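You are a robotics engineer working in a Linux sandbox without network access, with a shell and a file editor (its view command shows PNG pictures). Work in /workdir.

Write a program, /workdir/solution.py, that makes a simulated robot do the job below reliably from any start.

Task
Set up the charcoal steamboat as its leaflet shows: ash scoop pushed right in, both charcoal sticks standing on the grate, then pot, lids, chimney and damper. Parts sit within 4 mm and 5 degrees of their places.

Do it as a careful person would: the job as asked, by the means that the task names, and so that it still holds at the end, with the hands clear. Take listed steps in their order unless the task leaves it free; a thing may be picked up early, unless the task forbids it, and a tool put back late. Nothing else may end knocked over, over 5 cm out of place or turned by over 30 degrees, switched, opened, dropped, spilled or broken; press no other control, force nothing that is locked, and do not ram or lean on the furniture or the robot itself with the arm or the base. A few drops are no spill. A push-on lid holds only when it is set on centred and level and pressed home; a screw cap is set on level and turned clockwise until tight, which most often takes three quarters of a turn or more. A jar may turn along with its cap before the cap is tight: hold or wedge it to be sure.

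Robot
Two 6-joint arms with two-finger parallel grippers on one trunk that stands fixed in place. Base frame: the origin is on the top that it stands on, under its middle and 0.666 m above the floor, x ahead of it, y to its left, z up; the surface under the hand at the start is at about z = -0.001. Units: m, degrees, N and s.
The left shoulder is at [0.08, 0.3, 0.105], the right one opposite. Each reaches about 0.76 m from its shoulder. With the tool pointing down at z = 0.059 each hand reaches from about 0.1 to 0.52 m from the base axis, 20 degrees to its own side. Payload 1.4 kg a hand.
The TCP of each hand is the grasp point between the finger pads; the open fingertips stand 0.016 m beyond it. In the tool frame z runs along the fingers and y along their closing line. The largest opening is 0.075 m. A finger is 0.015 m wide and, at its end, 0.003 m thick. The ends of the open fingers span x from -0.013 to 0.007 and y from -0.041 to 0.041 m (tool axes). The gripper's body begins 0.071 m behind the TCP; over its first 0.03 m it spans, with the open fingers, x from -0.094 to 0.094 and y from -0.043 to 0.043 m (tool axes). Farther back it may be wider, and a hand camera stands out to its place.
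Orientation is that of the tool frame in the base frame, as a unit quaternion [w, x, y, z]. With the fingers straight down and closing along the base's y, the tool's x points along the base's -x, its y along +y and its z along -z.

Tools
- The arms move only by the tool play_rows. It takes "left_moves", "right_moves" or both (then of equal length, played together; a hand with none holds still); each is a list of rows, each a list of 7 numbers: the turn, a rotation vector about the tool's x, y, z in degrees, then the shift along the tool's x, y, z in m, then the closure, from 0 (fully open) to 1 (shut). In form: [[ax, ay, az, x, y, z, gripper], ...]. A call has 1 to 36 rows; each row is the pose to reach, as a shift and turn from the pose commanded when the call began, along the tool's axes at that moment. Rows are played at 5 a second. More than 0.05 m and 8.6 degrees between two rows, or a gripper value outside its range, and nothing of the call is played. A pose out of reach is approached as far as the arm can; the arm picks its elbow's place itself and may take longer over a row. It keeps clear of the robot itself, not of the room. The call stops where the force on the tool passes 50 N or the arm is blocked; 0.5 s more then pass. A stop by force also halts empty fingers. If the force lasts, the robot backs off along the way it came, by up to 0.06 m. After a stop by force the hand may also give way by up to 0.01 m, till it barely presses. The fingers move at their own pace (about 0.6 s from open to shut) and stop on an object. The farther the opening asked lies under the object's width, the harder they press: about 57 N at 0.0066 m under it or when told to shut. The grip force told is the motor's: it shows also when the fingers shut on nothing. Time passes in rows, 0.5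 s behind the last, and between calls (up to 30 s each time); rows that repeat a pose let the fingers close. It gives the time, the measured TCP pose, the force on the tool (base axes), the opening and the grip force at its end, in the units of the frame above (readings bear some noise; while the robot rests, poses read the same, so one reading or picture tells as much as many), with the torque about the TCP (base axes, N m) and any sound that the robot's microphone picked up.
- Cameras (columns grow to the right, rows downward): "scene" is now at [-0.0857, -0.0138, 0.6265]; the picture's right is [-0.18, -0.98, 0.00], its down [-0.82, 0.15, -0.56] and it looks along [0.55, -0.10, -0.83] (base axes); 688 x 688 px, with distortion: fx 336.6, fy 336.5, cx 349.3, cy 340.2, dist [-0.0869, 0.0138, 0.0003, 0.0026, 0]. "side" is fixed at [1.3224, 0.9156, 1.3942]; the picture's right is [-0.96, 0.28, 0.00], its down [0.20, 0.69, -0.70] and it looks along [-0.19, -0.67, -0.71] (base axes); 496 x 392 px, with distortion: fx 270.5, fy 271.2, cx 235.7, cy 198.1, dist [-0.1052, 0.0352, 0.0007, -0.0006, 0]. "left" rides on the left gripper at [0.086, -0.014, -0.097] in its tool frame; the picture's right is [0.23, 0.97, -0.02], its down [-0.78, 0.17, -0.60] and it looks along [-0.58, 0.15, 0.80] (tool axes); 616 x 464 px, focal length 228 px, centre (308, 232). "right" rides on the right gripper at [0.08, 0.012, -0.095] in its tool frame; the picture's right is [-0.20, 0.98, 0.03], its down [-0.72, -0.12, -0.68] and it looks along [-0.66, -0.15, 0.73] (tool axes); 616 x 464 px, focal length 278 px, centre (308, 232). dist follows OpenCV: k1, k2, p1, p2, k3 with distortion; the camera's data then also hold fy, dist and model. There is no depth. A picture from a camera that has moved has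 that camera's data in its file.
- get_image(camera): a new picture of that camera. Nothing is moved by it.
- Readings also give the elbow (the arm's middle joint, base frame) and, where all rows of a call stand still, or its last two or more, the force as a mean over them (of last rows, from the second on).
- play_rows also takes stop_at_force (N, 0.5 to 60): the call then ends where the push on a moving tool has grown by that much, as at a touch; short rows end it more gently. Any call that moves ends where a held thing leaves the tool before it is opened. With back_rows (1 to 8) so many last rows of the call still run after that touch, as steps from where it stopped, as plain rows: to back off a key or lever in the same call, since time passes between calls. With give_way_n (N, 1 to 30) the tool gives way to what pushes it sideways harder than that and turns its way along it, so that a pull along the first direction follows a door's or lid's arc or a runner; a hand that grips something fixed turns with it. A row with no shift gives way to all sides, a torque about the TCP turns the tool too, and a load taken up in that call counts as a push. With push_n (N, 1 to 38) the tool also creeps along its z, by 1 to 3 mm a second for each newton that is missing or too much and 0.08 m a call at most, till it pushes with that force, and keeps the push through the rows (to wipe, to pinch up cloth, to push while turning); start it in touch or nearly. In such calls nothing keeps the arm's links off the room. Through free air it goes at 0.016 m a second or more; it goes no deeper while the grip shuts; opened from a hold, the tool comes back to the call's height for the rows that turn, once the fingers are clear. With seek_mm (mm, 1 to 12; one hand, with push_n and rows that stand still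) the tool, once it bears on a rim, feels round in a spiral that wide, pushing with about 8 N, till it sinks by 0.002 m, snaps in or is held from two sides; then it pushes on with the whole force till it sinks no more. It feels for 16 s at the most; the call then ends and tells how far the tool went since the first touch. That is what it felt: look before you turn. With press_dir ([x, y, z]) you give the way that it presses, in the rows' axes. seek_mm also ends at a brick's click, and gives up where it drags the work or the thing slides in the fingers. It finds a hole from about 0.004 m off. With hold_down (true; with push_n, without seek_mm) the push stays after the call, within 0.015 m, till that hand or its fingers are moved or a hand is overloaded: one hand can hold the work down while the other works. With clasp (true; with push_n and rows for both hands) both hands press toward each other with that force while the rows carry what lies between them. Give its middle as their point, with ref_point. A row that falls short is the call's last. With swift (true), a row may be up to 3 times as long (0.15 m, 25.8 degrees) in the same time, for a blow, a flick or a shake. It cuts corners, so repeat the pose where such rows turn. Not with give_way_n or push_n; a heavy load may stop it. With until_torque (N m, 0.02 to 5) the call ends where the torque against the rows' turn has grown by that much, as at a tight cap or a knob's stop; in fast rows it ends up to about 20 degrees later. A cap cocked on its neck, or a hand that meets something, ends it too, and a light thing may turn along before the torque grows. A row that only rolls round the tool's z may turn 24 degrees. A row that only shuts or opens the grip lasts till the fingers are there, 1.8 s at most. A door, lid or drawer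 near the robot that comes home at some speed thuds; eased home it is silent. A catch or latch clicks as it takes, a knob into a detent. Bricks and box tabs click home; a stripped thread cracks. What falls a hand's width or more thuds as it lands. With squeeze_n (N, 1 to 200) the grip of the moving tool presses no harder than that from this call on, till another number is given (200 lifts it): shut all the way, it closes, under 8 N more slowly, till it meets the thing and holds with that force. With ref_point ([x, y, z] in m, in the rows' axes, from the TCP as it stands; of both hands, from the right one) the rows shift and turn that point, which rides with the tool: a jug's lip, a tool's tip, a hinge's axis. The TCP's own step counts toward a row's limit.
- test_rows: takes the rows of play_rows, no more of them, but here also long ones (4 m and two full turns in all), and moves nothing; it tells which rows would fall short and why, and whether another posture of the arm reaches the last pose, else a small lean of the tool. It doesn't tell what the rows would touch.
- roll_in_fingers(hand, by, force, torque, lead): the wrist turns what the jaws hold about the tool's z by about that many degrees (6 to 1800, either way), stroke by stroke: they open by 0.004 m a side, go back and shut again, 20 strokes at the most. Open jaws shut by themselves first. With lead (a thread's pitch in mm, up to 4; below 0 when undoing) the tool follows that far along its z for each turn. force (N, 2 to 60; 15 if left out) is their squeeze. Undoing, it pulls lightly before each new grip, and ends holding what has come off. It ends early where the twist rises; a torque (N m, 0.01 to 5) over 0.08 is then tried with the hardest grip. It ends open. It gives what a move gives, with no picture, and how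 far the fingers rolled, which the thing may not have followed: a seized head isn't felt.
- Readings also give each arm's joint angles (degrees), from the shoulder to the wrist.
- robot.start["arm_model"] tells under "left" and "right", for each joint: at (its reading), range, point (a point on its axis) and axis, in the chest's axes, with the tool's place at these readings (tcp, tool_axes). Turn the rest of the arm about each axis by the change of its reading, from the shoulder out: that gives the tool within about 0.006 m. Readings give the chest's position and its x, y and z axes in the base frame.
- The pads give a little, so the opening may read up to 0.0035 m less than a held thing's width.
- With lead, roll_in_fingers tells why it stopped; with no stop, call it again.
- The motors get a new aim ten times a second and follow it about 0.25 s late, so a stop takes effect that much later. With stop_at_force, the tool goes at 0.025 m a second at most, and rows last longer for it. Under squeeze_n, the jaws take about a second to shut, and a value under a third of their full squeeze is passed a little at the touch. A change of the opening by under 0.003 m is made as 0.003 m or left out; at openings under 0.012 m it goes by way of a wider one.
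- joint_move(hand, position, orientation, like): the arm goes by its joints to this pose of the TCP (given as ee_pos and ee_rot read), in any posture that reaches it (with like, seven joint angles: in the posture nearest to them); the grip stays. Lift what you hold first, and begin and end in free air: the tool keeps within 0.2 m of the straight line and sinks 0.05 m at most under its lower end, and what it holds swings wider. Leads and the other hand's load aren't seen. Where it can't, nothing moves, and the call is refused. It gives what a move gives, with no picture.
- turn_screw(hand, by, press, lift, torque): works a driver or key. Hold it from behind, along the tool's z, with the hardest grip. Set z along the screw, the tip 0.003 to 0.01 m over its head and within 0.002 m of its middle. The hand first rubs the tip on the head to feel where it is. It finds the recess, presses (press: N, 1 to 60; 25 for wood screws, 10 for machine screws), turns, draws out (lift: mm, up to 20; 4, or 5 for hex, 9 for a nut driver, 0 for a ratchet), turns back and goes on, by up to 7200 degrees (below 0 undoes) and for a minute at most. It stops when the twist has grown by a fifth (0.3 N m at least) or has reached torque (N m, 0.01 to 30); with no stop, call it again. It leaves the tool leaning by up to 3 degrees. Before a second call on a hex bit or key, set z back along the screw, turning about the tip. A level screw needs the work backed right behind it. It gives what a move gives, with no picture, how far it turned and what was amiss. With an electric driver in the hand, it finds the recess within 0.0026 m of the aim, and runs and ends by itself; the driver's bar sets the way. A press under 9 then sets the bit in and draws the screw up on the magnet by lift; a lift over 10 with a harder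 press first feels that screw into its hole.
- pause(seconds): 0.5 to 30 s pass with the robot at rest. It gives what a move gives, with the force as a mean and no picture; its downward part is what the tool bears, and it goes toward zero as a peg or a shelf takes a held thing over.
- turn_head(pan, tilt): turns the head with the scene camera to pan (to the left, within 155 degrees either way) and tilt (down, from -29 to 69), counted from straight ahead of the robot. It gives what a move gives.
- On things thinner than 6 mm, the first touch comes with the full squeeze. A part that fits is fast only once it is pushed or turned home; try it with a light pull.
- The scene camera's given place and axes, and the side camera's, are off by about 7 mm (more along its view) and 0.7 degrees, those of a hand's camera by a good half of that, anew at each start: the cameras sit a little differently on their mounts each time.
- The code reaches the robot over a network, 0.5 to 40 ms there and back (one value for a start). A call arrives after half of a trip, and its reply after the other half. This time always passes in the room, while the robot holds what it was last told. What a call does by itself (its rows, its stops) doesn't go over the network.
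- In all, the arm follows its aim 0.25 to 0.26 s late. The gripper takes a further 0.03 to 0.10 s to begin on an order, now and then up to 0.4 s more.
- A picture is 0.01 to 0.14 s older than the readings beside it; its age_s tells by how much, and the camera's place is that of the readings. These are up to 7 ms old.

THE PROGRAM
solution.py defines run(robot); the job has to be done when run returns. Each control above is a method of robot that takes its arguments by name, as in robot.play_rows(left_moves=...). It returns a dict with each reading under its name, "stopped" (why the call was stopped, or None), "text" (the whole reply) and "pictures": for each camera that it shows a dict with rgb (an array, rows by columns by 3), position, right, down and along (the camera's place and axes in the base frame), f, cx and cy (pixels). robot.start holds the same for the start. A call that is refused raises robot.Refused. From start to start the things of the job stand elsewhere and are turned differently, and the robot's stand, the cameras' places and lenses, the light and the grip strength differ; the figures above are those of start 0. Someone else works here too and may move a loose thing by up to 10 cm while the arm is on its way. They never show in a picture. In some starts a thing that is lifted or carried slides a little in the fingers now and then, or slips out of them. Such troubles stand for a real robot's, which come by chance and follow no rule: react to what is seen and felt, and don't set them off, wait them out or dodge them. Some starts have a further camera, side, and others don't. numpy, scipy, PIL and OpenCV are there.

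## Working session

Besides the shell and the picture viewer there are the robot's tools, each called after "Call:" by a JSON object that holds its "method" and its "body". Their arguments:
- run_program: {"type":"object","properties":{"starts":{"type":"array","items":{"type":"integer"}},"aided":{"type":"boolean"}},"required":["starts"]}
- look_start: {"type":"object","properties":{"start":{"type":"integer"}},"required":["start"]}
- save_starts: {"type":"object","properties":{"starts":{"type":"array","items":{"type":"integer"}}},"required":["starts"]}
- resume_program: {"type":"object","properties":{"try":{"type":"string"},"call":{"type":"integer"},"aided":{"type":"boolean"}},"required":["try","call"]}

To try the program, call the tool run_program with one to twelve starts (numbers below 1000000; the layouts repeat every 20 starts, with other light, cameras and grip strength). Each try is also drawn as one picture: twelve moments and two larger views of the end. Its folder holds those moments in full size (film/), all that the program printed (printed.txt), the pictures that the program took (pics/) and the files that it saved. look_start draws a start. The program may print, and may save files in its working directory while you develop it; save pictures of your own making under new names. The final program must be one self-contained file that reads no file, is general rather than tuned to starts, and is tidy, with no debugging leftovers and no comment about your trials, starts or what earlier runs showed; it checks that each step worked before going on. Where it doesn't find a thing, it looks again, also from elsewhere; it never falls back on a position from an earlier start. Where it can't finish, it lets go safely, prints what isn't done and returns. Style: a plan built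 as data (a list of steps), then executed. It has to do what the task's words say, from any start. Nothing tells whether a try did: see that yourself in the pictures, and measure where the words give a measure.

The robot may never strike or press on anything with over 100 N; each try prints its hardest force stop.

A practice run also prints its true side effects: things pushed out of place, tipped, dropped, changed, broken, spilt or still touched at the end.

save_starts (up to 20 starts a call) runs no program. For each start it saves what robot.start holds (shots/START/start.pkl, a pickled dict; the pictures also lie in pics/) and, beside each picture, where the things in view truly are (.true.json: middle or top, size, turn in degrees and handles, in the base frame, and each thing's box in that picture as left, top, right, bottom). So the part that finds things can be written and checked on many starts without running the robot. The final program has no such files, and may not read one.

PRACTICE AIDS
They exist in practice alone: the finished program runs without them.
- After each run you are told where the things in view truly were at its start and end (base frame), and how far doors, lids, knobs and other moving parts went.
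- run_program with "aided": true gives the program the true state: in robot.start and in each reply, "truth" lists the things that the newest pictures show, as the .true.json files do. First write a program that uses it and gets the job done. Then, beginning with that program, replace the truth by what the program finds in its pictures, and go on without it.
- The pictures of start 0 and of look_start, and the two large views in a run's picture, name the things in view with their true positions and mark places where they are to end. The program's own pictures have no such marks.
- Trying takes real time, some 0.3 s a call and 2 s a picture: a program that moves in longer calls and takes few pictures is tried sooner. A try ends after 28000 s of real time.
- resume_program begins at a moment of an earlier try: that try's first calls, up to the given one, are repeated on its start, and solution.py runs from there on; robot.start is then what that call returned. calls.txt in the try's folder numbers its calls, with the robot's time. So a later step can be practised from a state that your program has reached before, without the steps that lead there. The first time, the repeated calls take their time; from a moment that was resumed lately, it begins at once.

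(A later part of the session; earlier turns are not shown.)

```bash
cd /workdir && cat src/f_scene.py
```

```text
# ---------------------------------------------------------------- what is known about the scene

def spread(shift, tilt, yaw, rise=None):
    """Standard deviations of a pose, from mm and degrees."""
    return np.r_[np.array([shift, shift, shift if rise is None else rise]) * MM, np.array([tilt, tilt, yaw]) * DEG]


class Belief:
    """Gaussian belief over all unknowns. `x` is tried out against the evidence, then kept or dropped."""

    def __init__(self):
        self.x, self.mean, self.cov, self.info = np.zeros(0), np.zeros(0), np.zeros((0, 0)), None

    def add(self, sigma):
        block = len(self.x) + np.arange(len(sigma))
        self.x, self.mean, self.cov = (np.pad(a, (0, len(sigma))) for a in (self.x, self.mean, self.cov))
        self.fade(block, 0, sigma)
        return block

    def fade(self, block, kept, sigma):
        """Keeps only a share of what is known about a block, and adds new doubt."""
        self.x[block] *= kept
        self.mean[block] *= kept
        self.cov[block] *= kept
        self.cov[:, block] *= kept
        self.cov[block, block] += np.square(sigma)

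    def weigh(self, J, gaps, weights, reach):
        """Robust least squares of gaps = J @ change, together with what was known before."""
        prior, change = np.linalg.inv(self.cov), np.zeros(len(self.x))
        for share in (1, 0.7, 0.5, 0.4, 0.35, 0.35):
            weighted = J.T * (weights / (1 + ((gaps - J @ change) / (0.5 + share * reach)) ** 2) ** 2)
            self.info = prior + weighted @ J
            change = np.linalg.solve(self.info, weighted @ gaps + prior @ (self.mean - self.x))
        self.x += change

    def drop(self, first):
        """Forgets the unknowns from this one on."""
        self.x, self.mean, self.cov = self.x[:first], self.mean[:first], self.cov[:first, :first]

    def keep(self):
        cov = np.linalg.inv(self.info)
        self.mean, self.cov = self.x.copy(), (cov + cov.T) / 2


Stance = collections.namedtuple("Stance", "joints opening play")
Outline = collections.namedtuple("Outline", "points pixels normals inner outer faint")
JOINT_PLAY = np.full(6, 0.17 * DEG)
SLIDE = np.r_[np.array([3, 0.6, 3]) * MM, np.array([1.2, 5, 1.2]) * DEG]
PUSHED = spread(6, 0.05, 1, 0.1)
CREEP = np.r_[np.array([0.4, 0.2, 0.4]) * MM, np.array([0.5, 0.7, 0.5]) * DEG]


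class ArmModel:
    """Where an arm and its camera truly are for given readings: the base, the joints' zeros and
    the camera's mount are off by unknown amounts, and the joints have some play."""

    def __init__(self, belief, hand, mount):
        self.belief, self.hand, self.mount, self.gains = belief, hand, mount, np.ones(3, np.float32)
        self.base_error = belief.add(spread(9, 0.8, 0.5))
        self.zeros = belief.add(np.array([0.4, 0.8, 1.3, 3, 2.5, 2.5]) * DEG)
        self.mount_error = belief.add(spread(0.8, 0.35, 0.35))
        self.play = belief.add(JOINT_PLAY)

    @property
    def base(self):
        return shifted(BASE[self.hand], -7 * MM * Z) @ nudge(self.belief.x[self.base_error])

    def offsets(self, play):
        return self.belief.x[self.zeros] + self.belief.x[play]

    def frames(self, stance):
        return chain(self.base, stance.joints + self.offsets(stance.play))

    def joints(self, tools):
        """The readings at which the tool truly has these poses."""
        return joints_for(self.base, tools) - self.offsets(self.play)

    def screws(self, stance):
        frames, S = self.frames(stance), np.zeros((6, len(self.belief.x)))
        S[:, self.base_error] = screws(self.base)
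        S[:, self.zeros] = S[:, stance.play] = np.array([screws(T)[:, 3:] @ a for T, a in zip(frames, AXES)]).T
        return S


class Body:
    """A part and what is believed about its pose: in the world, or in the tool frame of the hand that holds it.
    A part with a base moves along with that base. A suspect part may have been moved.
    The world's z counts from the top of the board."""

    def __init__(self, belief, name, shape, size):
        self.belief, self.name, self.shape, self.size = belief, name, shape, size
        self.block, self.holder, self.base = belief.add(np.ones(6)), None, None
        self.known = self.suspect = False
        self.pivot = self.anchor = np.eye(4)

    @property
    def scale(self):
        return 1 + self.belief.x[self.size]

    @property
    def hinge(self):
        return self.base.pose @ self.pivot if self.base else self.pivot

    @property
    def pose(self):
        return self.hinge @ nudge(self.belief.x[self.block]) @ self.anchor

    @property
    def middle(self):
        return apply(self.pose, self.shape.middle * self.scale)

    @property
    def spheres(self):
        points = self.shape.sparse * self.scale
        return np.c_[points, np.full(len(points), 2 * MM)]

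    def assume(self, T, sigma, holder=None, base=None):
        hinge = np.eye(4) if holder else pose(p=apply(T, self.shape.middle * self.scale))
        self.pivot, self.anchor = inverse(base.pose) @ hinge if base else hinge, inverse(hinge) @ T
        self.known, self.holder, self.base = True, holder, base
        self.belief.fade(self.block, 0, sigma)

    def doubt(self, sigma):
        self.belief.fade(self.block, 1, sigma)

    def screws(self, frame):
        S = self.base.screws(frame) if self.base else np.zeros((6, len(self.belief.x)))
        S[:, self.block] = screws(frame @ self.hinge @ pose(p=self.belief.x[self.block[:3]]))
        return S

    def points(self, T):
        return apply(T, self.shape.points * self.scale)

    def local(self, T, points):
        return (points - T[:3, 3]) @ T[:3, :3] / self.scale

    def distance(self, T, points):
        return self.shape.distance(self.local(T, points)) * self.scale.min()

    def flips(self):
        """Poses in its own frame that leave the part as it is, end for end."""
        return [np.eye(4), pose(turn(X * np.pi), 2 * self.shape.middle * self.scale)][:1 + self.shape.reversible]

    def alike(self, T):
        """Poses that can't be told from T."""
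        yaws = np.arange(0, 2 * np.pi - DEG, self.shape.period or 30 * DEG)
        return [T @ flat_pose(0 * Z, yaw) @ flip for flip in self.flips() for yaw in yaws]

    def nearest_rest(self, T):
        return max((alike for rest, _ in self.shape.rests for alike in self.alike(rest)), key=lambda R: R[2, :3] @ T[2, :3])

    def lying(self, rest):
        """The rest pose at true size, with its middle over the origin and its underside at z = 0."""
        middle = apply(rest, self.shape.middle * self.scale)
        return shifted(rest, -np.r_[middle[:2], self.points(rest)[:, 2].min()])

    def level_edges(self, T):
        """Points and tangents of the level edges that show from above."""
        eye = self.local(T, T[:3, 3] + 2 * Z)
        rows = np.vstack([solid.edges(eye, self.shape.radius / 6) for solid in self.shape.solids])
        rows = rows[self.shape.cast(eye, unit(rows[:, :3] - eye))[0] > norm(rows[:, :3] - eye) - MM]
        points, tangents = apply(T, rows[:, :3] * self.scale), unit(rows[:, 3:6]) @ T[:3, :3].T
        level = np.abs(tangents[:, 2]) < 0.3
        return points[level], tangents[level]


PARTS = {"stand": STAND, "pot": POT, "first lid": LID, "second lid": LID, "grate": GRATE, "scoop": SCOOP,
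         "chimney": CHIMNEY, "damper": DAMPER, "first stick": STICK, "second stick": STICK}


class Scene:
    """Fits the parts' shapes, the arms' errors and the common sizes to the edges in the pictures."""

    def __init__(self, mounts):
        belief = self.belief = Belief()
        self.arms = {hand: ArmModel(belief, hand, mounts[hand]) for hand in HANDS}
        size = belief.add([0.06, 0.12])[[0, 0, 1]]
        self.parts = {name: Body(belief, name, shape, size) for name, shape in PARTS.items()}
        self.board = Body(belief, "board", BOARD, belief.add([0.1, 0.1, 0.1]))

    @property
    def bodies(self):
        return [body for body in (self.board, *self.parts.values()) if body.known]

    @property
    def table_height(self):
        return BOARD.low[2] * self.board.scale[2]

    def held(self, hand):
        return next((body for body in self.bodies if body.holder == hand), None)

    def beyond_board(self, points):
        """How far points lie outside the board, along its length and its depth."""
        return (np.abs(self.board.local(self.board.pose, points)) - BOARD.high)[..., :2] * self.board.scale[:2]

    def pose_in(self, view, body):
        return self.arms[body.holder].frames(view.stances[body.holder])[6] @ body.pose if body.holder else body.pose

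    def aim(self, view):
        """Sets the view's camera and blanks out the robot. Gives the camera's screws."""
        arm, stance = self.arms[view.hand], view.stances[view.hand]
        tool, S = arm.frames(stance)[6], arm.screws(stance)
        S[:, arm.mount_error] = screws(tool)
        view.camera = tool @ nudge(self.belief.x[arm.mount_error]) @ arm.mount
        view.free[1:-1, 1:-1] = 1
        for hand, stance in view.stances.items():
            frames = self.arms[hand].frames(stance)
            for piece in [PALM] + [p for piece in FINGER_PIECES for p in both_fingers(piece, stance.opening)]:
                view.blank(view.free, apply(frames[6], piece))
            for link in LINK_BEADS if hand != view.hand else (1,):
                spheres = moved_beads(frames[link], LINK_BEADS[link])
                depths = view.local(spheres[:, :3])[:, 2]
                for centre, depth, radius in zip(view.project(spheres[:, :3]), depths, spheres[:, 3]):
                    if depth > 0.06:
                        cv2.circle(view.free, centre.astype(int).tolist(), int(view.f * radius / depth), 0, -1)
        view.free = cv2.erode(view.free, np.ones((7, 7), np.uint8))
        return S

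    def cast(self, view, rays):
        depth, material = np.full(len(rays), np.inf), np.full(len(rays), ANY)
        for body in self.bodies:
            T = self.pose_in(view, body)
            t, met = body.shape.cast(body.local(T, view.camera[:3, 3]), rays @ T[:3, :3] / body.scale)
            depth, material = np.minimum(t, depth), np.where(t < depth, met, material)
        return depth, material

    def outline(self, view, body, solids=None):
        """Points on the edges of a body that the view should show, about five pixels apart."""
        T, eye = self.pose_in(view, body), view.camera[:3, 3]
        local_eye = body.local(T, eye)
        step = (2 + 30 * min(body.shape.radius, 0.25)) * max(norm(local_eye - body.shape.middle), 0.1) / view.f
        rows = np.vstack([solid.edges(local_eye, step) for solid in solids or body.shape.solids])
        rows = rows[view.shows(apply(T, rows[:, :3] * body.scale))]
        points = apply(T, rows[:, :3] * body.scale)
        pixels, normals = view.project(points), view.normals(points, rows[:, 3:6] * body.scale @ T[:3, :3].T)
        outward = view.project(points + unit(rows[:, 6:9]) @ T[:3, :3].T * 1e-4) - pixels
        normals[(outward * normals).sum(1) < 0] *= -1
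        depth, material = self.cast(view, view.rays(np.vstack([pixels, pixels + 2 * normals])))
        shown = depth[:len(rows)] > norm(points - eye) - 1.5 * MM
        inner, outer = rows[:, 9].astype(int), material[len(rows):]
        return Outline(*(a[shown] for a in (points, pixels, normals, inner, outer, (inner == outer) | (inner == ANY))))

    def evidence(self, view, body, camera_screws, reach):
        """For each outline point: how the unknowns move it, its gap to the picture's edge, its weight, its reach."""
        line, T = self.outline(view, body), self.pose_in(view, body)
        if len(line.points) < 4:
            return None
        p = view.local(line.points)
        pull = np.c_[line.normals, -(line.normals * p[:, :2]).sum(1) / p[:, 2]] * view.f / p[:, 2:]
        pull = pull @ view.camera[:3, :3].T
        S = body.screws(T @ inverse(body.pose)) - camera_screws
        if body.holder:
            S += self.arms[body.holder].screws(view.stances[body.holder])
        J = np.c_[pull, np.cross(line.points, pull)] @ S
        for k, column in zip(body.size, (pull @ T[:3, :3] * body.local(T, line.points)).T):
            J[:, k] += column
        reach = np.minimum(reach, 2 + 3 * np.sqrt((J @ self.belief.cov * J).sum(1)))
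        trust = np.where(line.faint, np.where(reach < 4.5, 0.4, 0.04), 1)
        reach = np.where(line.faint, np.minimum(reach, 1 + 1.2 * MM * view.f / p[:, 2]), reach)
        gaps, good = view.find_edges(line.pixels, line.normals, line.inner, line.outer, reach)
        good = good * trust
        variance = 0.4 ** 2 + (0.3 * MM * view.f / p[:, 2]) ** 2 + (0.05 * reach) ** 2
        return J, gaps, good / variance / max(1, good.sum() / 20), reach

    def fit(self, views, bodies, reaches, fresh=True):
        """Moves the belief until the outlines meet the edges. Cameras move along only in fresh views."""
        for reach in reaches:
            found = [(np.zeros((0, len(self.belief.x))), [], [], [])]
            for view in views:
                S = self.aim(view) if fresh else np.zeros((6, len(self.belief.x)))
                found += filter(None, (self.evidence(view, body, S, reach) for body in bodies))
            self.belief.weigh(*map(np.concatenate, zip(*found)))
        for view in views if fresh else ():
            self.aim(view)

    def support(self, views, body):
        """The share of the body's outline that lies on fitting edges, and the number of points that must show.
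        Faint edges count only where they are met."""
        met, faint = [], []
        for view in views:
            line = self.outline(view, body)
            met.append(ramp(view.edge_quality(line, 1.5), 0.04, 0.25))
            faint.append(line.faint)
        met, faint = np.concatenate(met), np.concatenate(faint)
        bonus = 0.5 * met[faint].sum()
        return (met[~faint].sum() + bonus) / ((~faint).sum() + bonus + 4), (~faint).sum()

    def shown(self, views):
        return [body for body in self.bodies
                if any(view.shows(body.points(self.pose_in(view, body))).any() for view in views)]

    def track(self, views):
        """Takes in what fresh views show of the known bodies."""
        for body in self.bodies[1:]:
            body.doubt(CREEP if body.holder else spread(0.2, 0.01, 0.1, 0.02))
        for view in views:
            self.aim(view)
        self.fit(views, self.shown(views), (10, 6, 4, 2.5, 2))
        self.belief.keep()

    def watch(self, views):
        """Notes which loose parts the views show in their places, and looks for those that they don't."""
        bases = [body.base for body in self.bodies]
        for body in self.shown(views):
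            share, count = self.support(views, body)
            loose = not (body.holder or body.base or body in bases or body is self.board)
            if share > 0.7:
                body.suspect = False
            elif share < 0.3 and count > 20 and loose and not body.suspect:
                body.suspect = True
                found = self.find(views, body, 0.72)  # DEV
                note("  SUSPECT", body.name, share, count, found); continue  # DEV
                self.find(views, body, 0.72)

    def best_turn(self, views, body):
        """The body's pose, turned about its axis to where its handles or marks fit best."""
        T, marks = body.pose, [solid for solid in body.shape.solids if not isinstance(solid, Lathe)]

        def score(turned):
            body.anchor = inverse(body.hinge @ nudge(self.belief.x[body.block])) @ turned
            met = np.concatenate([view.edge_quality(self.outline(view, body, marks), 3) for view in views])
            return met.sum() / (len(met) + 10)

        return max((T @ flat_pose(0 * Z, yaw) for yaw in np.arange(0, body.shape.period, 4 * DEG)), key=score)

    def floors(self, cells):
        """Where a loose part may lie, the board first: for each floor its height and its cells."""
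        beyond = self.beyond_board(cells).max(2)
        yield 0, beyond < 0.01
        yield self.table_height, (beyond > 0) & (beyond < 0.2) & (post_gap(cells) > 0.01)
        for body in self.bodies:
            if body.shape.floor and not body.holder:
                height, radius = np.array(body.shape.floor) * MM * body.scale[[2, 0]]
                yield body.pose[2, 3] + height, norm(cells[..., :2] - body.pose[:2, 3]) < radius

    def guesses(self, plan, body, ground, allowed):
        """Poses in which the body's level edges lie best along those in the plan, where its colour shows."""
        shape, found = body.shape, []
        for rest, period in shape.rests:
            rest = body.lying(rest)
            spot = apply(rest, shape.spot * body.scale)
            rest = shifted(rest, np.r_[-spot[:2], ground])
            chosen = np.flatnonzero(allowed & (plan.colours(ground + spot[2])[..., shape.colour] > 0.35))
            points, tangents = body.level_edges(rest)
            best, yaws = np.zeros(allowed.size, np.float32), np.zeros(allowed.size)
            for yaw in np.arange(0, period + 1e-3, max(3 * DEG, 3.5 * MM / shape.radius)):
                score = plan.agreement(chosen, points @ turn(Z * yaw).T, tangents @ turn(Z * yaw).T)
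                better = score > best[chosen]
                best[chosen[better]], yaws[chosen[better]] = score[better], yaw
            peaks = (best == cv2.dilate(best.reshape(allowed.shape), np.ones((7, 7))).ravel()) & (best > 0.03)
            found += sorted(((best[i], flat_pose(plan.cells.reshape(-1, 3)[i], yaws[i]) @ rest)
                             for i in np.flatnonzero(peaks)), key=lambda guess: guess[0])[-3:]
        found.sort(key=lambda guess: -guess[0])
        return [T for score, T in found if score > 0.6 * found[0][0]]

    def best_views(self, views, body, count):
        def worth(view):
            T = self.pose_in(view, body)
            return view.shows(body.points(T)).mean() / norm(view.local(T[:3, 3]))

        return sorted(views, key=worth)[-count:]

    def try_poses(self, views, body, poses, sigma, reaches):
        """Fits the body from each pose, without changing the belief. Gives the best support and the pose that has it."""
        results, before = [(0, None)], {thing: dict(vars(thing)) for thing in (self.belief, body)}
        for T in poses:
            vars(self.belief).update(copy.deepcopy(before[self.belief]))
            body.assume(T, sigma, body.holder)
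            best = self.best_views(views, body, 5)
            self.fit(best, [body], reaches, fresh=False)
            results.append((self.support(best, body)[0] - 0.04 * (len(results) > 1), body.pose))
        for thing, state in before.items():
            vars(thing).update(state)
        return max(results, key=lambda result: result[0])

    def confirm(self, views, body, sigma, others=()):
        """Tells whether the views show the part. If it has shifted by about sigma from where it was believed
        to be, or from one of the other poses, the belief follows."""
        share = self.support(views, body)[0]
        if share < 0.85:
            better, T = self.try_poses(views, body, [body.pose, *(others if share < 0.65 else ())], sigma, (16, 10, 6, 3, 2))
            if better > max(share + 0.08, 0.5):
                note("  regained", body.name, share, better, twist_between(body.pose, T) / np.repeat([MM, DEG], 3))  # DEV
                body.assume(T, sigma, body.holder, body.base)
                self.fit(views, self.shown(views), (3, 2))
                self.belief.keep()
                snapshot(self, views, 1)  # DEV
        share, count = self.support(views, body)
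        return share > 0.4 or count < 12

    def plan(self, views):
        """The views without what is already known in them."""
        masks = [view.free.copy() for view in views]
        for (view, mask), body in itertools.product(zip(views, masks), self.parts.values()):
            if body.known:
                view.blank(mask, body.points(self.pose_in(view, body)))
        return GroundPlan(views, masks)

    def find(self, views, body, needed, floors=1, seats=()):
        """Searches so many floors for a loose part. With seats, it may also lie in one of them, or askew.
        Tells whether it was found."""
        known, body.known = body.known, False
        plan, level, best, tried = self.plan(views), spread(4, 0.1, 8, 0.5), None, list(seats)
        for ground, allowed in itertools.islice(self.floors(plan.cells), floors):
            if best is None or needed < 0.72:
                guesses = self.guesses(plan, body, ground, allowed)
                share, T = self.try_poses(views, body, guesses, level, (4, 3, 2))
                needed, best = (share, (T, level)) if share > needed else (needed, best)
                tried += guesses
        if len(seats) and (best is None or needed < 0.72):
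            share, T = self.try_poses(views, body, tried, spread(6, 8, 8), (14, 10, 6, 3, 2))
            best = (T, spread(3, 4, 4)) if share > needed + 0.05 else best
        body.known = known
        if best:
            body.assume(*best)
            if body.shape in (POT, STAND):
                body.assume(self.best_turn(self.best_views(views, body, 4), body), best[1])
        return bool(best)

    def survey(self, views):
        """Calibrates both arms and finds what the first round of views shows."""
        for hand, arm in self.arms.items():
            own = [view for view in views if view.hand == hand]
            arm.gains = grey_balance([view.image for view in own])
            for view in own:
                view.image *= arm.gains
            arm.mount = mount_from_fingers(own, arm.mount)
        for view in views:
            self.aim(view)
        plan = self.plan(views)
        green = cv2.morphologyEx(np.uint8(plan.colours(0)[..., GREEN] > 0.4), cv2.MORPH_OPEN, np.ones((11, 11)))
        centre, sides, angle = cv2.minAreaRect(np.float32(plan.cells[green > 0, :2]))
        yaw = wrap((angle + 90 * (sides[0] > sides[1])) * DEG, np.pi) - np.pi / 2
        self.board.assume(flat_pose((*centre, 0), yaw), spread(40, 0.05, 8, 0.05))
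        self.belief.x[self.board.size[:2]] = np.sort(sides)[::-1] / (2 * BOARD.high[:2]) - 1
        stand = self.parts["stand"]
        for body in (stand, self.parts["pot"]):
            blob = cv2.blur(plan.colours(0.03)[..., body.shape.colour], (70, 70))
            blob *= self.beyond_board(plan.cells).max(2) < 0
            body.assume(pose(p=plan.cells.reshape(-1, 3)[blob.argmax()]), spread(40, 0.1, 0.1, 0.2))
        self.fit(views, self.bodies, (40, 28, 18, 10, 6, 3))
        stand.assume(flat_pose(stand.pose[:3, 3] * [1, 1, 0], yaw_of(self.board.pose)), spread(20, 0.1, 0.7, 0.2))
        for body in list(self.parts.values())[1:]:
            self.find(views, body, 0.5, floors=2)
        self.fit(views, self.bodies, (4, 3, 2))
        self.belief.keep()
```

```bash
cd /workdir && cat src/h_robot.py src/g_plan.py
```

```text
# ---------------------------------------------------------------- moving and looking

SURVEY = np.array([[-29, -12, 6, -13, 5, 14], [-26, -6, -1, -6, -15, 76], [-3, -15, 19, -18, -38, 74],
                   [12, -38, 27, -8, -20, 101], [-42, -35, 22, -27, 5, -35], [-42, -7, 11, -11, 35, -83],
                   [-27, -34, 26, -9, 27, -108]]) * DEG
PARK = np.array([15, -25, 15, -20, 0, 0]) * DEG
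GUARD = 16
ROW_SHIFT, ROW_TURN, ROWS_PER_CALL = 0.035, 7 * DEG, 36


def tool_pose(reading, hand):
    return pose(Rotation.from_quat(np.roll(reading[hand + "_ee_rot"], -1)).as_matrix(), reading[hand + "_ee_pos"])


def camera_pose(picture):
    axes = np.transpose([picture[axis] for axis in ("right", "down", "along")])
    return pose(Rotation.from_matrix(axes).as_matrix(), picture["position"])


def twist_between(A, B):
    """Shift and turn from A to B, in A's axes."""
    D = inverse(A) @ B
    return np.r_[D[:3, 3], turn_vector(D[:3, :3])]


def timed(hand, waypoints, pace):
    """Tool poses, one a row, that start gently, follow the joint waypoints and come to rest."""
    path = resample(waypoints, 1.5 * DEG)
    tools = chain(BASE[hand], path)[6]
    steps = np.array([twist_between(*pair) for pair in zip(tools, tools[1:])])
    steps = np.max([norm(steps[:, :3]) / ROW_SHIFT, norm(steps[:, 3:]) / ROW_TURN,
                    np.abs(np.diff(path, axis=0)).max(1) / ROW_TURN], axis=0)
    elapsed = np.r_[0, np.cumsum(steps + 1e-9)] / pace
    rows = np.arange(int(elapsed[-1]) + 3)
    speeds = np.minimum(np.minimum(rows + 1, rows[::-1] + 1), 3)
    times = np.r_[0, np.cumsum(speeds) / speeds.sum(), 1] * elapsed[-1]
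    return list(chain(BASE[hand], np.transpose([np.interp(times, elapsed, joint) for joint in path.T]))[6])


class Rig:
    """The robot's arms and cameras, moved and read in the scene's terms."""

    def __init__(self, robot):
        self.robot, self.joints, self.opening, self.closure = robot, {}, {}, dict.fromkeys(HANDS, 0.0)
        self.read(robot.start)
        self.commanded, self.lead = dict(self.joints), {hand: np.zeros(6) for hand in HANDS}
        self.mounts = {hand: inverse(tool_pose(robot.start, hand)) @ camera_pose(self.picture(hand)) for hand in HANDS}
        self.scene = Scene(self.mounts)
        self.planner = Planner(self.scene)

    def read(self, reading):
        for hand in HANDS:
            self.joints[hand] = joints_for(BASE[hand], tool_pose(reading, hand))
            self.opening[hand] = reading[hand + "_opening"]

    def send(self, **rows_and_options):
        try:
            reply = self.robot.play_rows(**rows_and_options)
        except self.robot.Refused as refusal:
            raise Trouble(f"a move was refused ({refusal})") from refusal
        self.read(reply)
        return reply

    def picture(self, hand):
        return self.robot.get_image(camera=hand)["pictures"][hand]

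    def stance(self, hand):
        return Stance(self.joints[hand], self.opening[hand], self.scene.arms[hand].play)

    def tool(self, hand):
        """Where the tool truly is."""
        return self.scene.arms[hand].frames(self.stance(hand))[6]

    def bulk(self, hand):
        return self.planner.sweep(hand, [self.joints[hand]], self.opening[hand], self.planner.load(hand))[0]

    def play(self, paths, pace=1.0, **options):
        """Moves each hand through its joint waypoints. Tells whether nothing stopped it.
        The command leads by as much as the soft joints have lately trailed it."""
        tools = {hand: timed(hand, [self.commanded[hand], *(path + self.lead[hand])], pace) for hand, path in paths.items()}
        count, before = max(map(len, tools.values())), dict(self.joints)
        for first in range(0, count - 1, ROWS_PER_CALL):
            for hand, poses in tools.items():
                start, *rest = (poses + poses[-1:] * (count - len(poses)))[first:first + ROWS_PER_CALL + 1]
                twists = [twist_between(start, T) for T in rest]
                options[hand + "_moves"] = [np.r_[t[3:] / DEG, t[:3], self.closure[hand]].tolist() for t in twists]
            reply = self.send(**options)
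            stopped = reply["stopped"] or "out of reach" in reply["text"]
            if stopped:
                note("stopped", reply["stopped"], reply[hand + "_ft_force"], [v for k, v in reply.items() if "out of" in k])  # DEV
                break
        for hand, path in paths.items():
            aim = self.joints[hand] if stopped else path[-1]
            self.commanded[hand] = aim + self.lead[hand]
            self.lead[hand] = self.lead[hand] + np.clip(0.4 * (aim - self.joints[hand]), -0.2 * DEG, 0.2 * DEG)
            kept = 0.98 * np.exp(-norm(self.joints[hand] - before[hand]) / (70 * DEG))
            self.scene.belief.fade(self.scene.arms[hand].play, kept, JOINT_PLAY * np.sqrt(1 - kept ** 2))
            if f"{hand} hand out of reach" in reply["text"]:
                self.planner.bar(hand, self.joints[hand])
        return not stopped

    def allow_for_sag(self, hand):
        """Lets the command lead by as much as a load makes the arm sag."""
        if norm(self.commanded[hand] - self.lead[hand] - self.joints[hand]) > DEG:
            self.lead[hand] = self.commanded[hand] - self.joints[hand]

    def set_fingers(self, hand, opening, **options):
        self.closure[hand] = float(np.clip(1 - opening / FULL_OPENING, 0, 1))
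        rows = [[0, 0, 0, 0, 0, 0, self.closure[hand]]] * 3
        self.send(**{hand + "_moves": rows}, **options)

    def travel(self, hand, joints):
        """Goes to a joint pose by a clear route."""
        route = self.planner.route(hand, self.joints[hand], joints, self.opening[hand], self.bulk(other(hand)))
        return self.play({hand: route[1:]}, 0.7 if self.scene.held(hand) else 1) and norm(self.joints[hand] - joints) < 6 * DEG

    def park(self, hand):
        if norm(self.joints[hand] - mirrored(hand, PARK)) > 6 * DEG:
            self.travel(hand, mirrored(hand, PARK))

    def travel_first(self, hand, joints):
        """Travels with the right of way: if the other arm blocks the route, it steps aside meanwhile."""
        with contextlib.suppress(Trouble):
            return self.travel(hand, joints)
        before = self.joints[other(hand)]
        self.park(other(hand))
        arrived = self.travel(hand, joints)
        with contextlib.suppress(Trouble):
            self.travel(other(hand), before)
        return arrived

    def glide(self, hand, target, guard=GUARD):
        """Moves the tool slowly and straight to a true pose, until the push has grown by the guard.
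        Tells whether it got there."""
        start = self.tool(hand)
        twist = twist_between(start, target)
        path = self.scene.arms[hand].joints(np.array([start @ nudge(twist * k / 8) for k in range(1, 9)]))
        self.play({hand: np.clip(path, *LIMITS)}, 0.25, **({"stop_at_force": guard} if guard else {}))
        note("  glide", hand, (target[:3, 3] - start[:3, 3]) / MM, "left", (target[:3, 3] - self.tool(hand)[:3, 3]) / MM, norm(twist_between(self.tool(hand), target)[3:]) / DEG)  # DEV
        return norm(twist_between(self.tool(hand), target)[:3]) < 7 * MM

    def views(self, hands):
        pictures = {hand: self.picture(hand) for hand in hands}
        for hand, picture in pictures.items():
            self.joints[hand] = joints_for(BASE[hand], camera_pose(picture) @ inverse(self.mounts[hand]))
        return [View(hand, picture, {side: self.stance(side) for side in HANDS}, self.scene.arms[hand].gains)
                for hand, picture in pictures.items()]

    def look(self, *hands):
        views = self.views(hands)
        snapshot(self.scene, views, 0)  # DEV
        self.scene.track(views)
        snapshot(self.scene, views, 1)  # DEV
        self.scene.watch(views)
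        return views

    def face(self, hand, point, distance, elevation, eyes=(), avoid=()):
        """Brings an empty hand's camera to a good view of the point."""
        avoid = np.vstack([self.bulk(other(hand)), *avoid])
        for joints in itertools.islice(self.planner.viewpoints(hand, point, distance, elevation, avoid, eyes), 0, 30, 10):
            with contextlib.suppress(Trouble):
                if self.travel(hand, joints):
                    return self.set_fingers(hand, FULL_OPENING) if self.closure[hand] else None
        raise Trouble(f"the {hand} hand can't get a view")

    def survey(self):
        """Looks all over the table with both hands."""
        belief, views = self.scene.belief, []
        raised = {hand: shifted(chain(BASE[hand], q)[6], (-0.05, 0, 0.07)) for hand, q in self.joints.items()}
        self.play({hand: [np.clip(joints_for(BASE[hand], T), LIMITS[0] + 3 * DEG, LIMITS[1] - 3 * DEG)]
                   for hand, T in raised.items()})
        lasting = len(belief.x)
        for q in SURVEY:
            self.play({hand: [mirrored(hand, q)] for hand in HANDS})
            for view in self.views(HANDS):
                view.stances[view.hand] = view.stances[view.hand]._replace(play=belief.add(JOINT_PLAY))
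                views.append(view)
        self.scene.survey(views)
        snapshot(self.scene, views, 1)  # DEV
        belief.drop(lasting)


# ---------------------------------------------------------------- planning

class Trouble(Exception):
    """Something didn't go as planned."""


Move = collections.namedtuple("Move", "cost body hand grip width goal way")
PAD = pose(p=(0.7 * MM, 0, -8 * MM))
TILTS = np.array([-30, -25, -20, -10, 0, 10, 20, 30, 40, 45, 50, 60, 65, 70]) * DEG
FINGER_ROOM = 12 * MM
HOVER = 0.04 * Z
LOWERING = np.array([HOVER, 5 * MM * Z, -MM * Z])


def resample(waypoints, step):
    """Joint poses along the waypoints, with no more than the step between them."""
    parts = [np.linspace(a, b, int(norm(b - a) / step) + 2)[1:] for a, b in zip(waypoints, waypoints[1:])]
    return np.vstack([waypoints[0], *parts])


def least_gap(spheres, others):
    """For each row of spheres, how near it comes to the others."""
    flat = spheres.reshape(-1, 4)
    distances, nearest = KDTree(others[:, :3]).query(flat[:, :3], 4)
    return ((distances - others[nearest, 3]).min(1) - flat[:, 3]).reshape(spheres.shape[:-1]).min(-1)


class Grips:
    """Ways to hold a part: for each the hand, its pose in the part's frame, the width, a cost and the hand's spheres."""

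    def __init__(self, body, rows):
        self.body = body
        self.hands, self.poses, self.widths, self.costs = map(np.array, zip(*rows))
        self.spheres = np.array([moved_beads(grip, self.bulk(hand, width)) for hand, grip, width, _ in rows])

    @staticmethod
    @functools.cache
    def bulk(hand, width):
        spheres = hand_beads(hand, width + FINGER_ROOM)
        spheres[:, 3] += 0.03 * np.maximum(norm(spheres[:, [0, 2]]) - 0.015, 0)
        return spheres

    @classmethod
    def every(cls, body):
        rows = []
        for hand, hold, tilt in itertools.product(HANDS, body.shape.holds, TILTS):
            for bearing in hold.bearings:
                grip = pose(hold.lie.T @ tool_axes(bearing * DEG, tilt), np.array(hold.centre) * MM * body.scale) @ PAD
                width = round(hold.width * norm(grip[:3, 1] * body.scale), 1) * MM
                bulk = cls.bulk(hand, width)
                gaps = body.distance(inverse(grip), bulk[:, :3]) - bulk[:, 3]
                cost = hold.cost + (tilt - 5 * DEG) ** 2 + 2 * ramp(gaps[norm(bulk[:, [0, 2]]) > 0.035].min(), 8 * MM, 0)
                if gaps.min() > 0.5 * MM:
                    rows += [(hand, alike @ grip, width, cost) for alike in body.alike(np.eye(4))]
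        return cls(body, rows)


class Planner:
    """Chooses grips, resting places, viewpoints and routes that are in reach and clear of things."""

    def __init__(self, scene):
        self.scene, self.barred = scene, {hand: np.full((1, 6), 2 * np.pi) for hand in HANDS}
        self.grips, self.postures = functools.cache(Grips.every), functools.cache(self.postures)

    def clearance(self, spheres, skip=None):
        """For each row of spheres: its gaps to the ground, to things, and to where unknown things may stand,
        which is beside and behind the board."""
        scene, board = self.scene, self.scene.board
        p, r = spheres[..., :3].reshape(-1, 3), spheres[..., 3].ravel()
        (x, y, z), beyond = (board.local(board.pose, p) * board.scale).T, scene.beyond_board(p)
        about_robot = p - np.mean([arm.base - BASE[hand] for hand, arm in scene.arms.items()], 0)[:3, 3]
        off_plates = (np.abs(about_robot[:, None, :2] - POSTS[2::2, :2]) - FOOT_PLATE).max(2).min(1)
        outside = beyond.max(1)
        ground = z - scene.table_height * (np.minimum(outside, off_plates) > r)
        leaflet = np.max([0.008 + 0.3 * z - np.where(y > 0, beyond[:, 1], -1), np.abs(x) - 0.25, z - 0.32], axis=0)
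        things = np.min([leaflet, post_gap(about_robot)] + [
            body.distance(body.pose, p) for body in scene.bodies[1:] if body is not skip and not body.holder], axis=0)
        unknown = np.minimum(np.maximum(0.01 - outside, z - 0.12), np.maximum(0.07 - outside, z - 0.3))
        between_arms = np.minimum(0.42 - np.abs(p[:, 1]), np.maximum(beyond[:, 1] * (y < 0), 0.2 - p[:, 0]))
        gaps = ground, things, np.where(between_arms > 0, np.maximum(unknown, between_arms + r), unknown)
        return [(gap - r).reshape(spheres.shape[:-1]).min(-1) for gap in gaps]

    def bar(self, hand, joints):
        """Notes a joint pose at which the arm got no farther."""
        self.barred[hand] = np.vstack([self.barred[hand], joints])

    def off_barred(self, hand, joints):
        return norm(joints[..., None, :] - self.barred[hand]).min(-1)

    def strain(self, grips, T, way, rough=False):
        """For each grip, the cost of holding the part at T and at the way's offsets from it."""
        places = np.array([shifted(T, offset) for offset in np.unique([0 * Z, way[0] * Z, *way[:2]], axis=0)])
        costs = np.full(len(grips.costs), np.inf)
        level = (np.abs(grips.poses[:, :3, 1] @ T[2, :3]) < 0.35) & (grips.poses[:, :3, 2] @ T[2, :3] < -0.3)
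        for hand, arm in self.scene.arms.items():
            chosen = np.flatnonzero(level & (grips.hands == hand))
            q = arm.joints(places[:, None] @ grips.poses[chosen])
            lowest = (grips.spheres[chosen] @ np.r_[T[2, :3], -1]).min(1) + T[2, 3]
            possible = (slack(q).min(0) > 3 * DEG) & (lowest > self.scene.table_height)
            chosen, q = chosen[possible], q[:, possible]
            costs[chosen] = 2 * ramp(slack(q).min(0), 14 * DEG, 0) ** 2 + 3 * ramp(SIDE[hand] * T[1, 3], 0, -0.3) ** 2
            costs[chosen] += 8 * ramp(self.off_barred(hand, q).min(0), 35 * DEG, 0)
            if len(chosen) and not rough:
                spheres = moved_beads(places, grips.spheres[chosen].reshape(-1, 4)).reshape(q.shape[:2] + (-1, 4))
                ground, things, unknown = (gap.min(0) for gap in self.clearance(spheres, grips.body))
                far_shoulder = norm(spheres[..., :2] - BASE[other(hand)][:2, 3]) - spheres[..., 3] - 0.09
                robot = np.minimum(shoulder_gap(arm.base, q, spheres), far_shoulder.min(2)).min(0)
                costs[chosen] += (3 * ramp(things, 0.015, 0) ** 2 + 3 * ramp(unknown, 0.01, -0.1)
                                  + 6 * ramp(robot, 0.015, -0.005) ** 2 + 2 * ramp(ground, 3 * MM, -MM))
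                costs[chosen[(ground < -MM) | (things < MM) | (robot < -5 * MM)]] = np.inf
        return costs

    def free_places(self, body, rest):
        """Poses on the board, well clear of other things, in which the part lies the given way up."""
        board, places = self.scene.board, []
        turned = np.array([flat_pose(0 * Z, yaw * DEG) @ body.lying(rest) for yaw in range(0, 360, 30)])
        for spot in corners(np.linspace(-0.9, 0.9, 19), np.linspace(-0.8, 0.8, 9), [0]):
            poses = shifted(turned, apply(board.pose, spot * BOARD.high * board.scale) * [1, 1, 0])
            spheres = moved_beads(poses, body.spheres)
            on_board = self.scene.beyond_board(spheres[..., :3]).max((1, 2)) < 0.2 * body.shape.radius - 0.02
            places += list(poses[on_board & (self.clearance(spheres, body)[1] > 0.015)])
        return places

    def move(self, body, seat, way):
        """The best move to the seat, or else to a place from which a fresh grip gets there.
        For a stick, that may also be the seat itself, at another turn."""
        grips, goals = self.grips(body), body.alike(seat)
        pick = self.strain(grips, body.pose, [HOVER]) + grips.costs
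        puts = np.array([self.strain(grips, goal, way) for goal in goals])

        def best(costs, goal, way, later=0.0):
            i = costs.argmin()
            return Move(costs[i] + later, body, str(grips.hands[i]), grips.poses[i], grips.widths[i], goal, way)

        def via(place, way, rough=False):
            there = self.strain(grips, place, way, rough)
            later = (there + grips.costs + puts.min(0)).min() + 2 + norm(place[:3, 3] - body.pose[:3, 3])
            return best(pick + there, place, way, later)

        moves = [best(pick + put, goal, way) for put, goal in zip(puts, goals)]
        if min(move.cost for move in moves) > pick.min() + puts.min() + 2.5:
            places = self.free_places(body, body.nearest_rest(body.pose))
            places.sort(key=lambda place: via(place, [HOVER], True).cost)
            moves += [via(place, LOWERING) for place in places[:10] + places[10:200:10]]
            if body.shape is STICK:
                moves += [via(seat @ flat_pose(0 * Z, yaw * DEG) @ flip, way)
                          for yaw in range(10, 360, 20) for flip in body.flips()]
        return min(moves, key=lambda move: move.cost)

    def costs_as_held(self, body, width, goals, way, rough=False):
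        """What it costs to bring a held part to each of the goals, as it sits in the fingers now."""
        grips = Grips(body, [(body.holder, inverse(body.pose), width, 0)])
        return np.array([self.strain(grips, goal, way, rough)[0] for goal in goals])

    def load(self, hand):
        return [moved_beads(body.pose, body.spheres) for body in self.scene.bodies if body.holder == hand]

    def sweep(self, hand, path, opening, load=()):
        """At each joint pose: the spheres of the hand, its load (given in the tool frame) and the arm."""
        arm = self.scene.arms[hand]
        frames = arm.frames(Stance(np.array(path), opening, arm.play))
        return np.hstack([moved_beads(frames[6], np.vstack([hand_beads(hand, opening), *load]))]
                         + [moved_beads(frames[link], LINK_BEADS[link]) for link in (3, 2, 1)])

    def own_gap(self, hand, path, spheres):
        return shoulder_gap(self.scene.arms[hand].base, path, spheres[:, :-len(LINK_BEADS[1]) - len(LINK_BEADS[2])])

    def route(self, hand, start, end, opening, other_arm):
        """Joint poses from start to end that keep clear of everything."""
        arm, load = self.scene.arms[hand], self.load(hand)

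        def survey(path):
            spheres = self.sweep(hand, path, opening, load)
            ground, things, unknown = self.clearance(spheres)
            shoulder, apart = self.own_gap(hand, path, spheres), least_gap(spheres, other_arm)
            return spheres[:, 0, :3], np.c_[ground, things, unknown + 0.02, shoulder + 0.008, apart - 0.01,
                                            0.15 * self.off_barred(hand, path)]

        tips, gaps_at_ends = survey(np.array([start, end]))

        def margins(path):
            places, gaps = survey(path)
            needed = (gaps_at_ends - 3 * MM + 0.15 * norm(places[:, None] - tips)[..., None]).min(1)
            return (gaps - np.minimum(needed, 0.025)).min(1)

        def detours(q):
            tool = arm.frames(Stance(q, opening, arm.play))[6]
            inward = unit((arm.base[:3, 3] - tool[:3, 3]) * [1, 1, 0])
            found = arm.joints(np.array([shifted(tool, up * Z + back * inward) for back in (-0.06, 0, 0.06, 0.14)
                                         for up in (0.025, 0.06, 0.1, 0.15, 0.22)]))
            return np.clip(found[found[:, 2] > -60 * DEG], LIMITS[0] + 4 * DEG, LIMITS[1] - 4 * DEG)

        nodes = np.vstack([start, end, *map(detours, (start, end, (start + end) / 2)), self.postures(hand)[0][:40]])
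        apart, at_nodes = norm(nodes[:, None] - nodes), margins(nodes)
        margin = functools.cache(lambda i, k: margins(resample(nodes[[i, k]], 4 * DEG)).min())
        for allowed in (0, 0.012):
            queue, left = [(0, 0, [0, 0])], set(np.flatnonzero(at_nodes > -allowed)) | {0, 1}
            while queue:
                _, length, path = heapq.heappop(queue)
                if path[-1] in left and margin(*path[-2:]) > -allowed:
                    if path[-1] == 1:
                        return nodes[path[1:]]
                    left.remove(path[-1])
                    for k in left:
                        longer = length + apart[path[-1], k] + 0.1
                        heapq.heappush(queue, (longer + apart[k, 1], longer, path + [k]))
        raise Trouble(f"the {hand} arm has no clear way")

    def postures(self, hand):
        """An even spread of joint poses with the hand in the air, and their tool poses."""
        low, high = np.array([[-115, -55, -25, -75, -55, -105], [50, 35, 45, -8, 55, 105]]) * DEG
        shares = np.outer(np.arange(40000), np.sqrt([2, 3, 5, 7, 11, 13])) % 1
        arm, joints = self.scene.arms[hand], mirrored(hand, low + shares * (high - low))
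        return joints, arm.frames(Stance(joints, 0, arm.play))[6]

    def viewpoints(self, hand, point, distance, elevation, avoid, eyes):
        """Joint poses, best first, from which the camera sees the point from about this distance and elevation,
        across the lines of sight of the other eyes, with the arm clear of the spheres to avoid."""
        joints, tools = self.postures(hand)
        sight = point - (tools @ self.scene.arms[hand].mount)[:, :3, 3]
        x, y, z = np.einsum("ni,nij->jn", sight, tools[:, :3, :3])
        costs = (((np.arctan2(-x, z) - 24 * DEG) / (12 * DEG)) ** 2 + (np.arctan2(y, z) / (30 * DEG)) ** 4
                 + ((norm(sight) - distance) / 0.08) ** 2 + ((np.arcsin(-unit(sight)[:, 2]) - elevation) / (20 * DEG)) ** 2
                 + sum(2.5 * (unit(sight) @ unit(point - eye)) ** 6 for eye in eyes))
        for batch in np.split(np.argsort(costs)[np.cumsum(np.arange(3000) // 400 + 1) - 1], 20):
            spheres = self.sweep(hand, joints[batch], FULL_OPENING)
            ground, things, unknown = self.clearance(spheres)
            room = np.min([ground, things, unknown + 0.03, least_gap(spheres, avoid) - 0.015,
                           self.own_gap(hand, joints[batch], spheres)], axis=0)
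            for i in np.argsort(costs[batch] + ramp(room, 0.06, 0.03)):
                if room[i] > 0.03:
                    self.last_cost = costs[batch[i]]  # DEV
                    yield joints[batch[i]]
```

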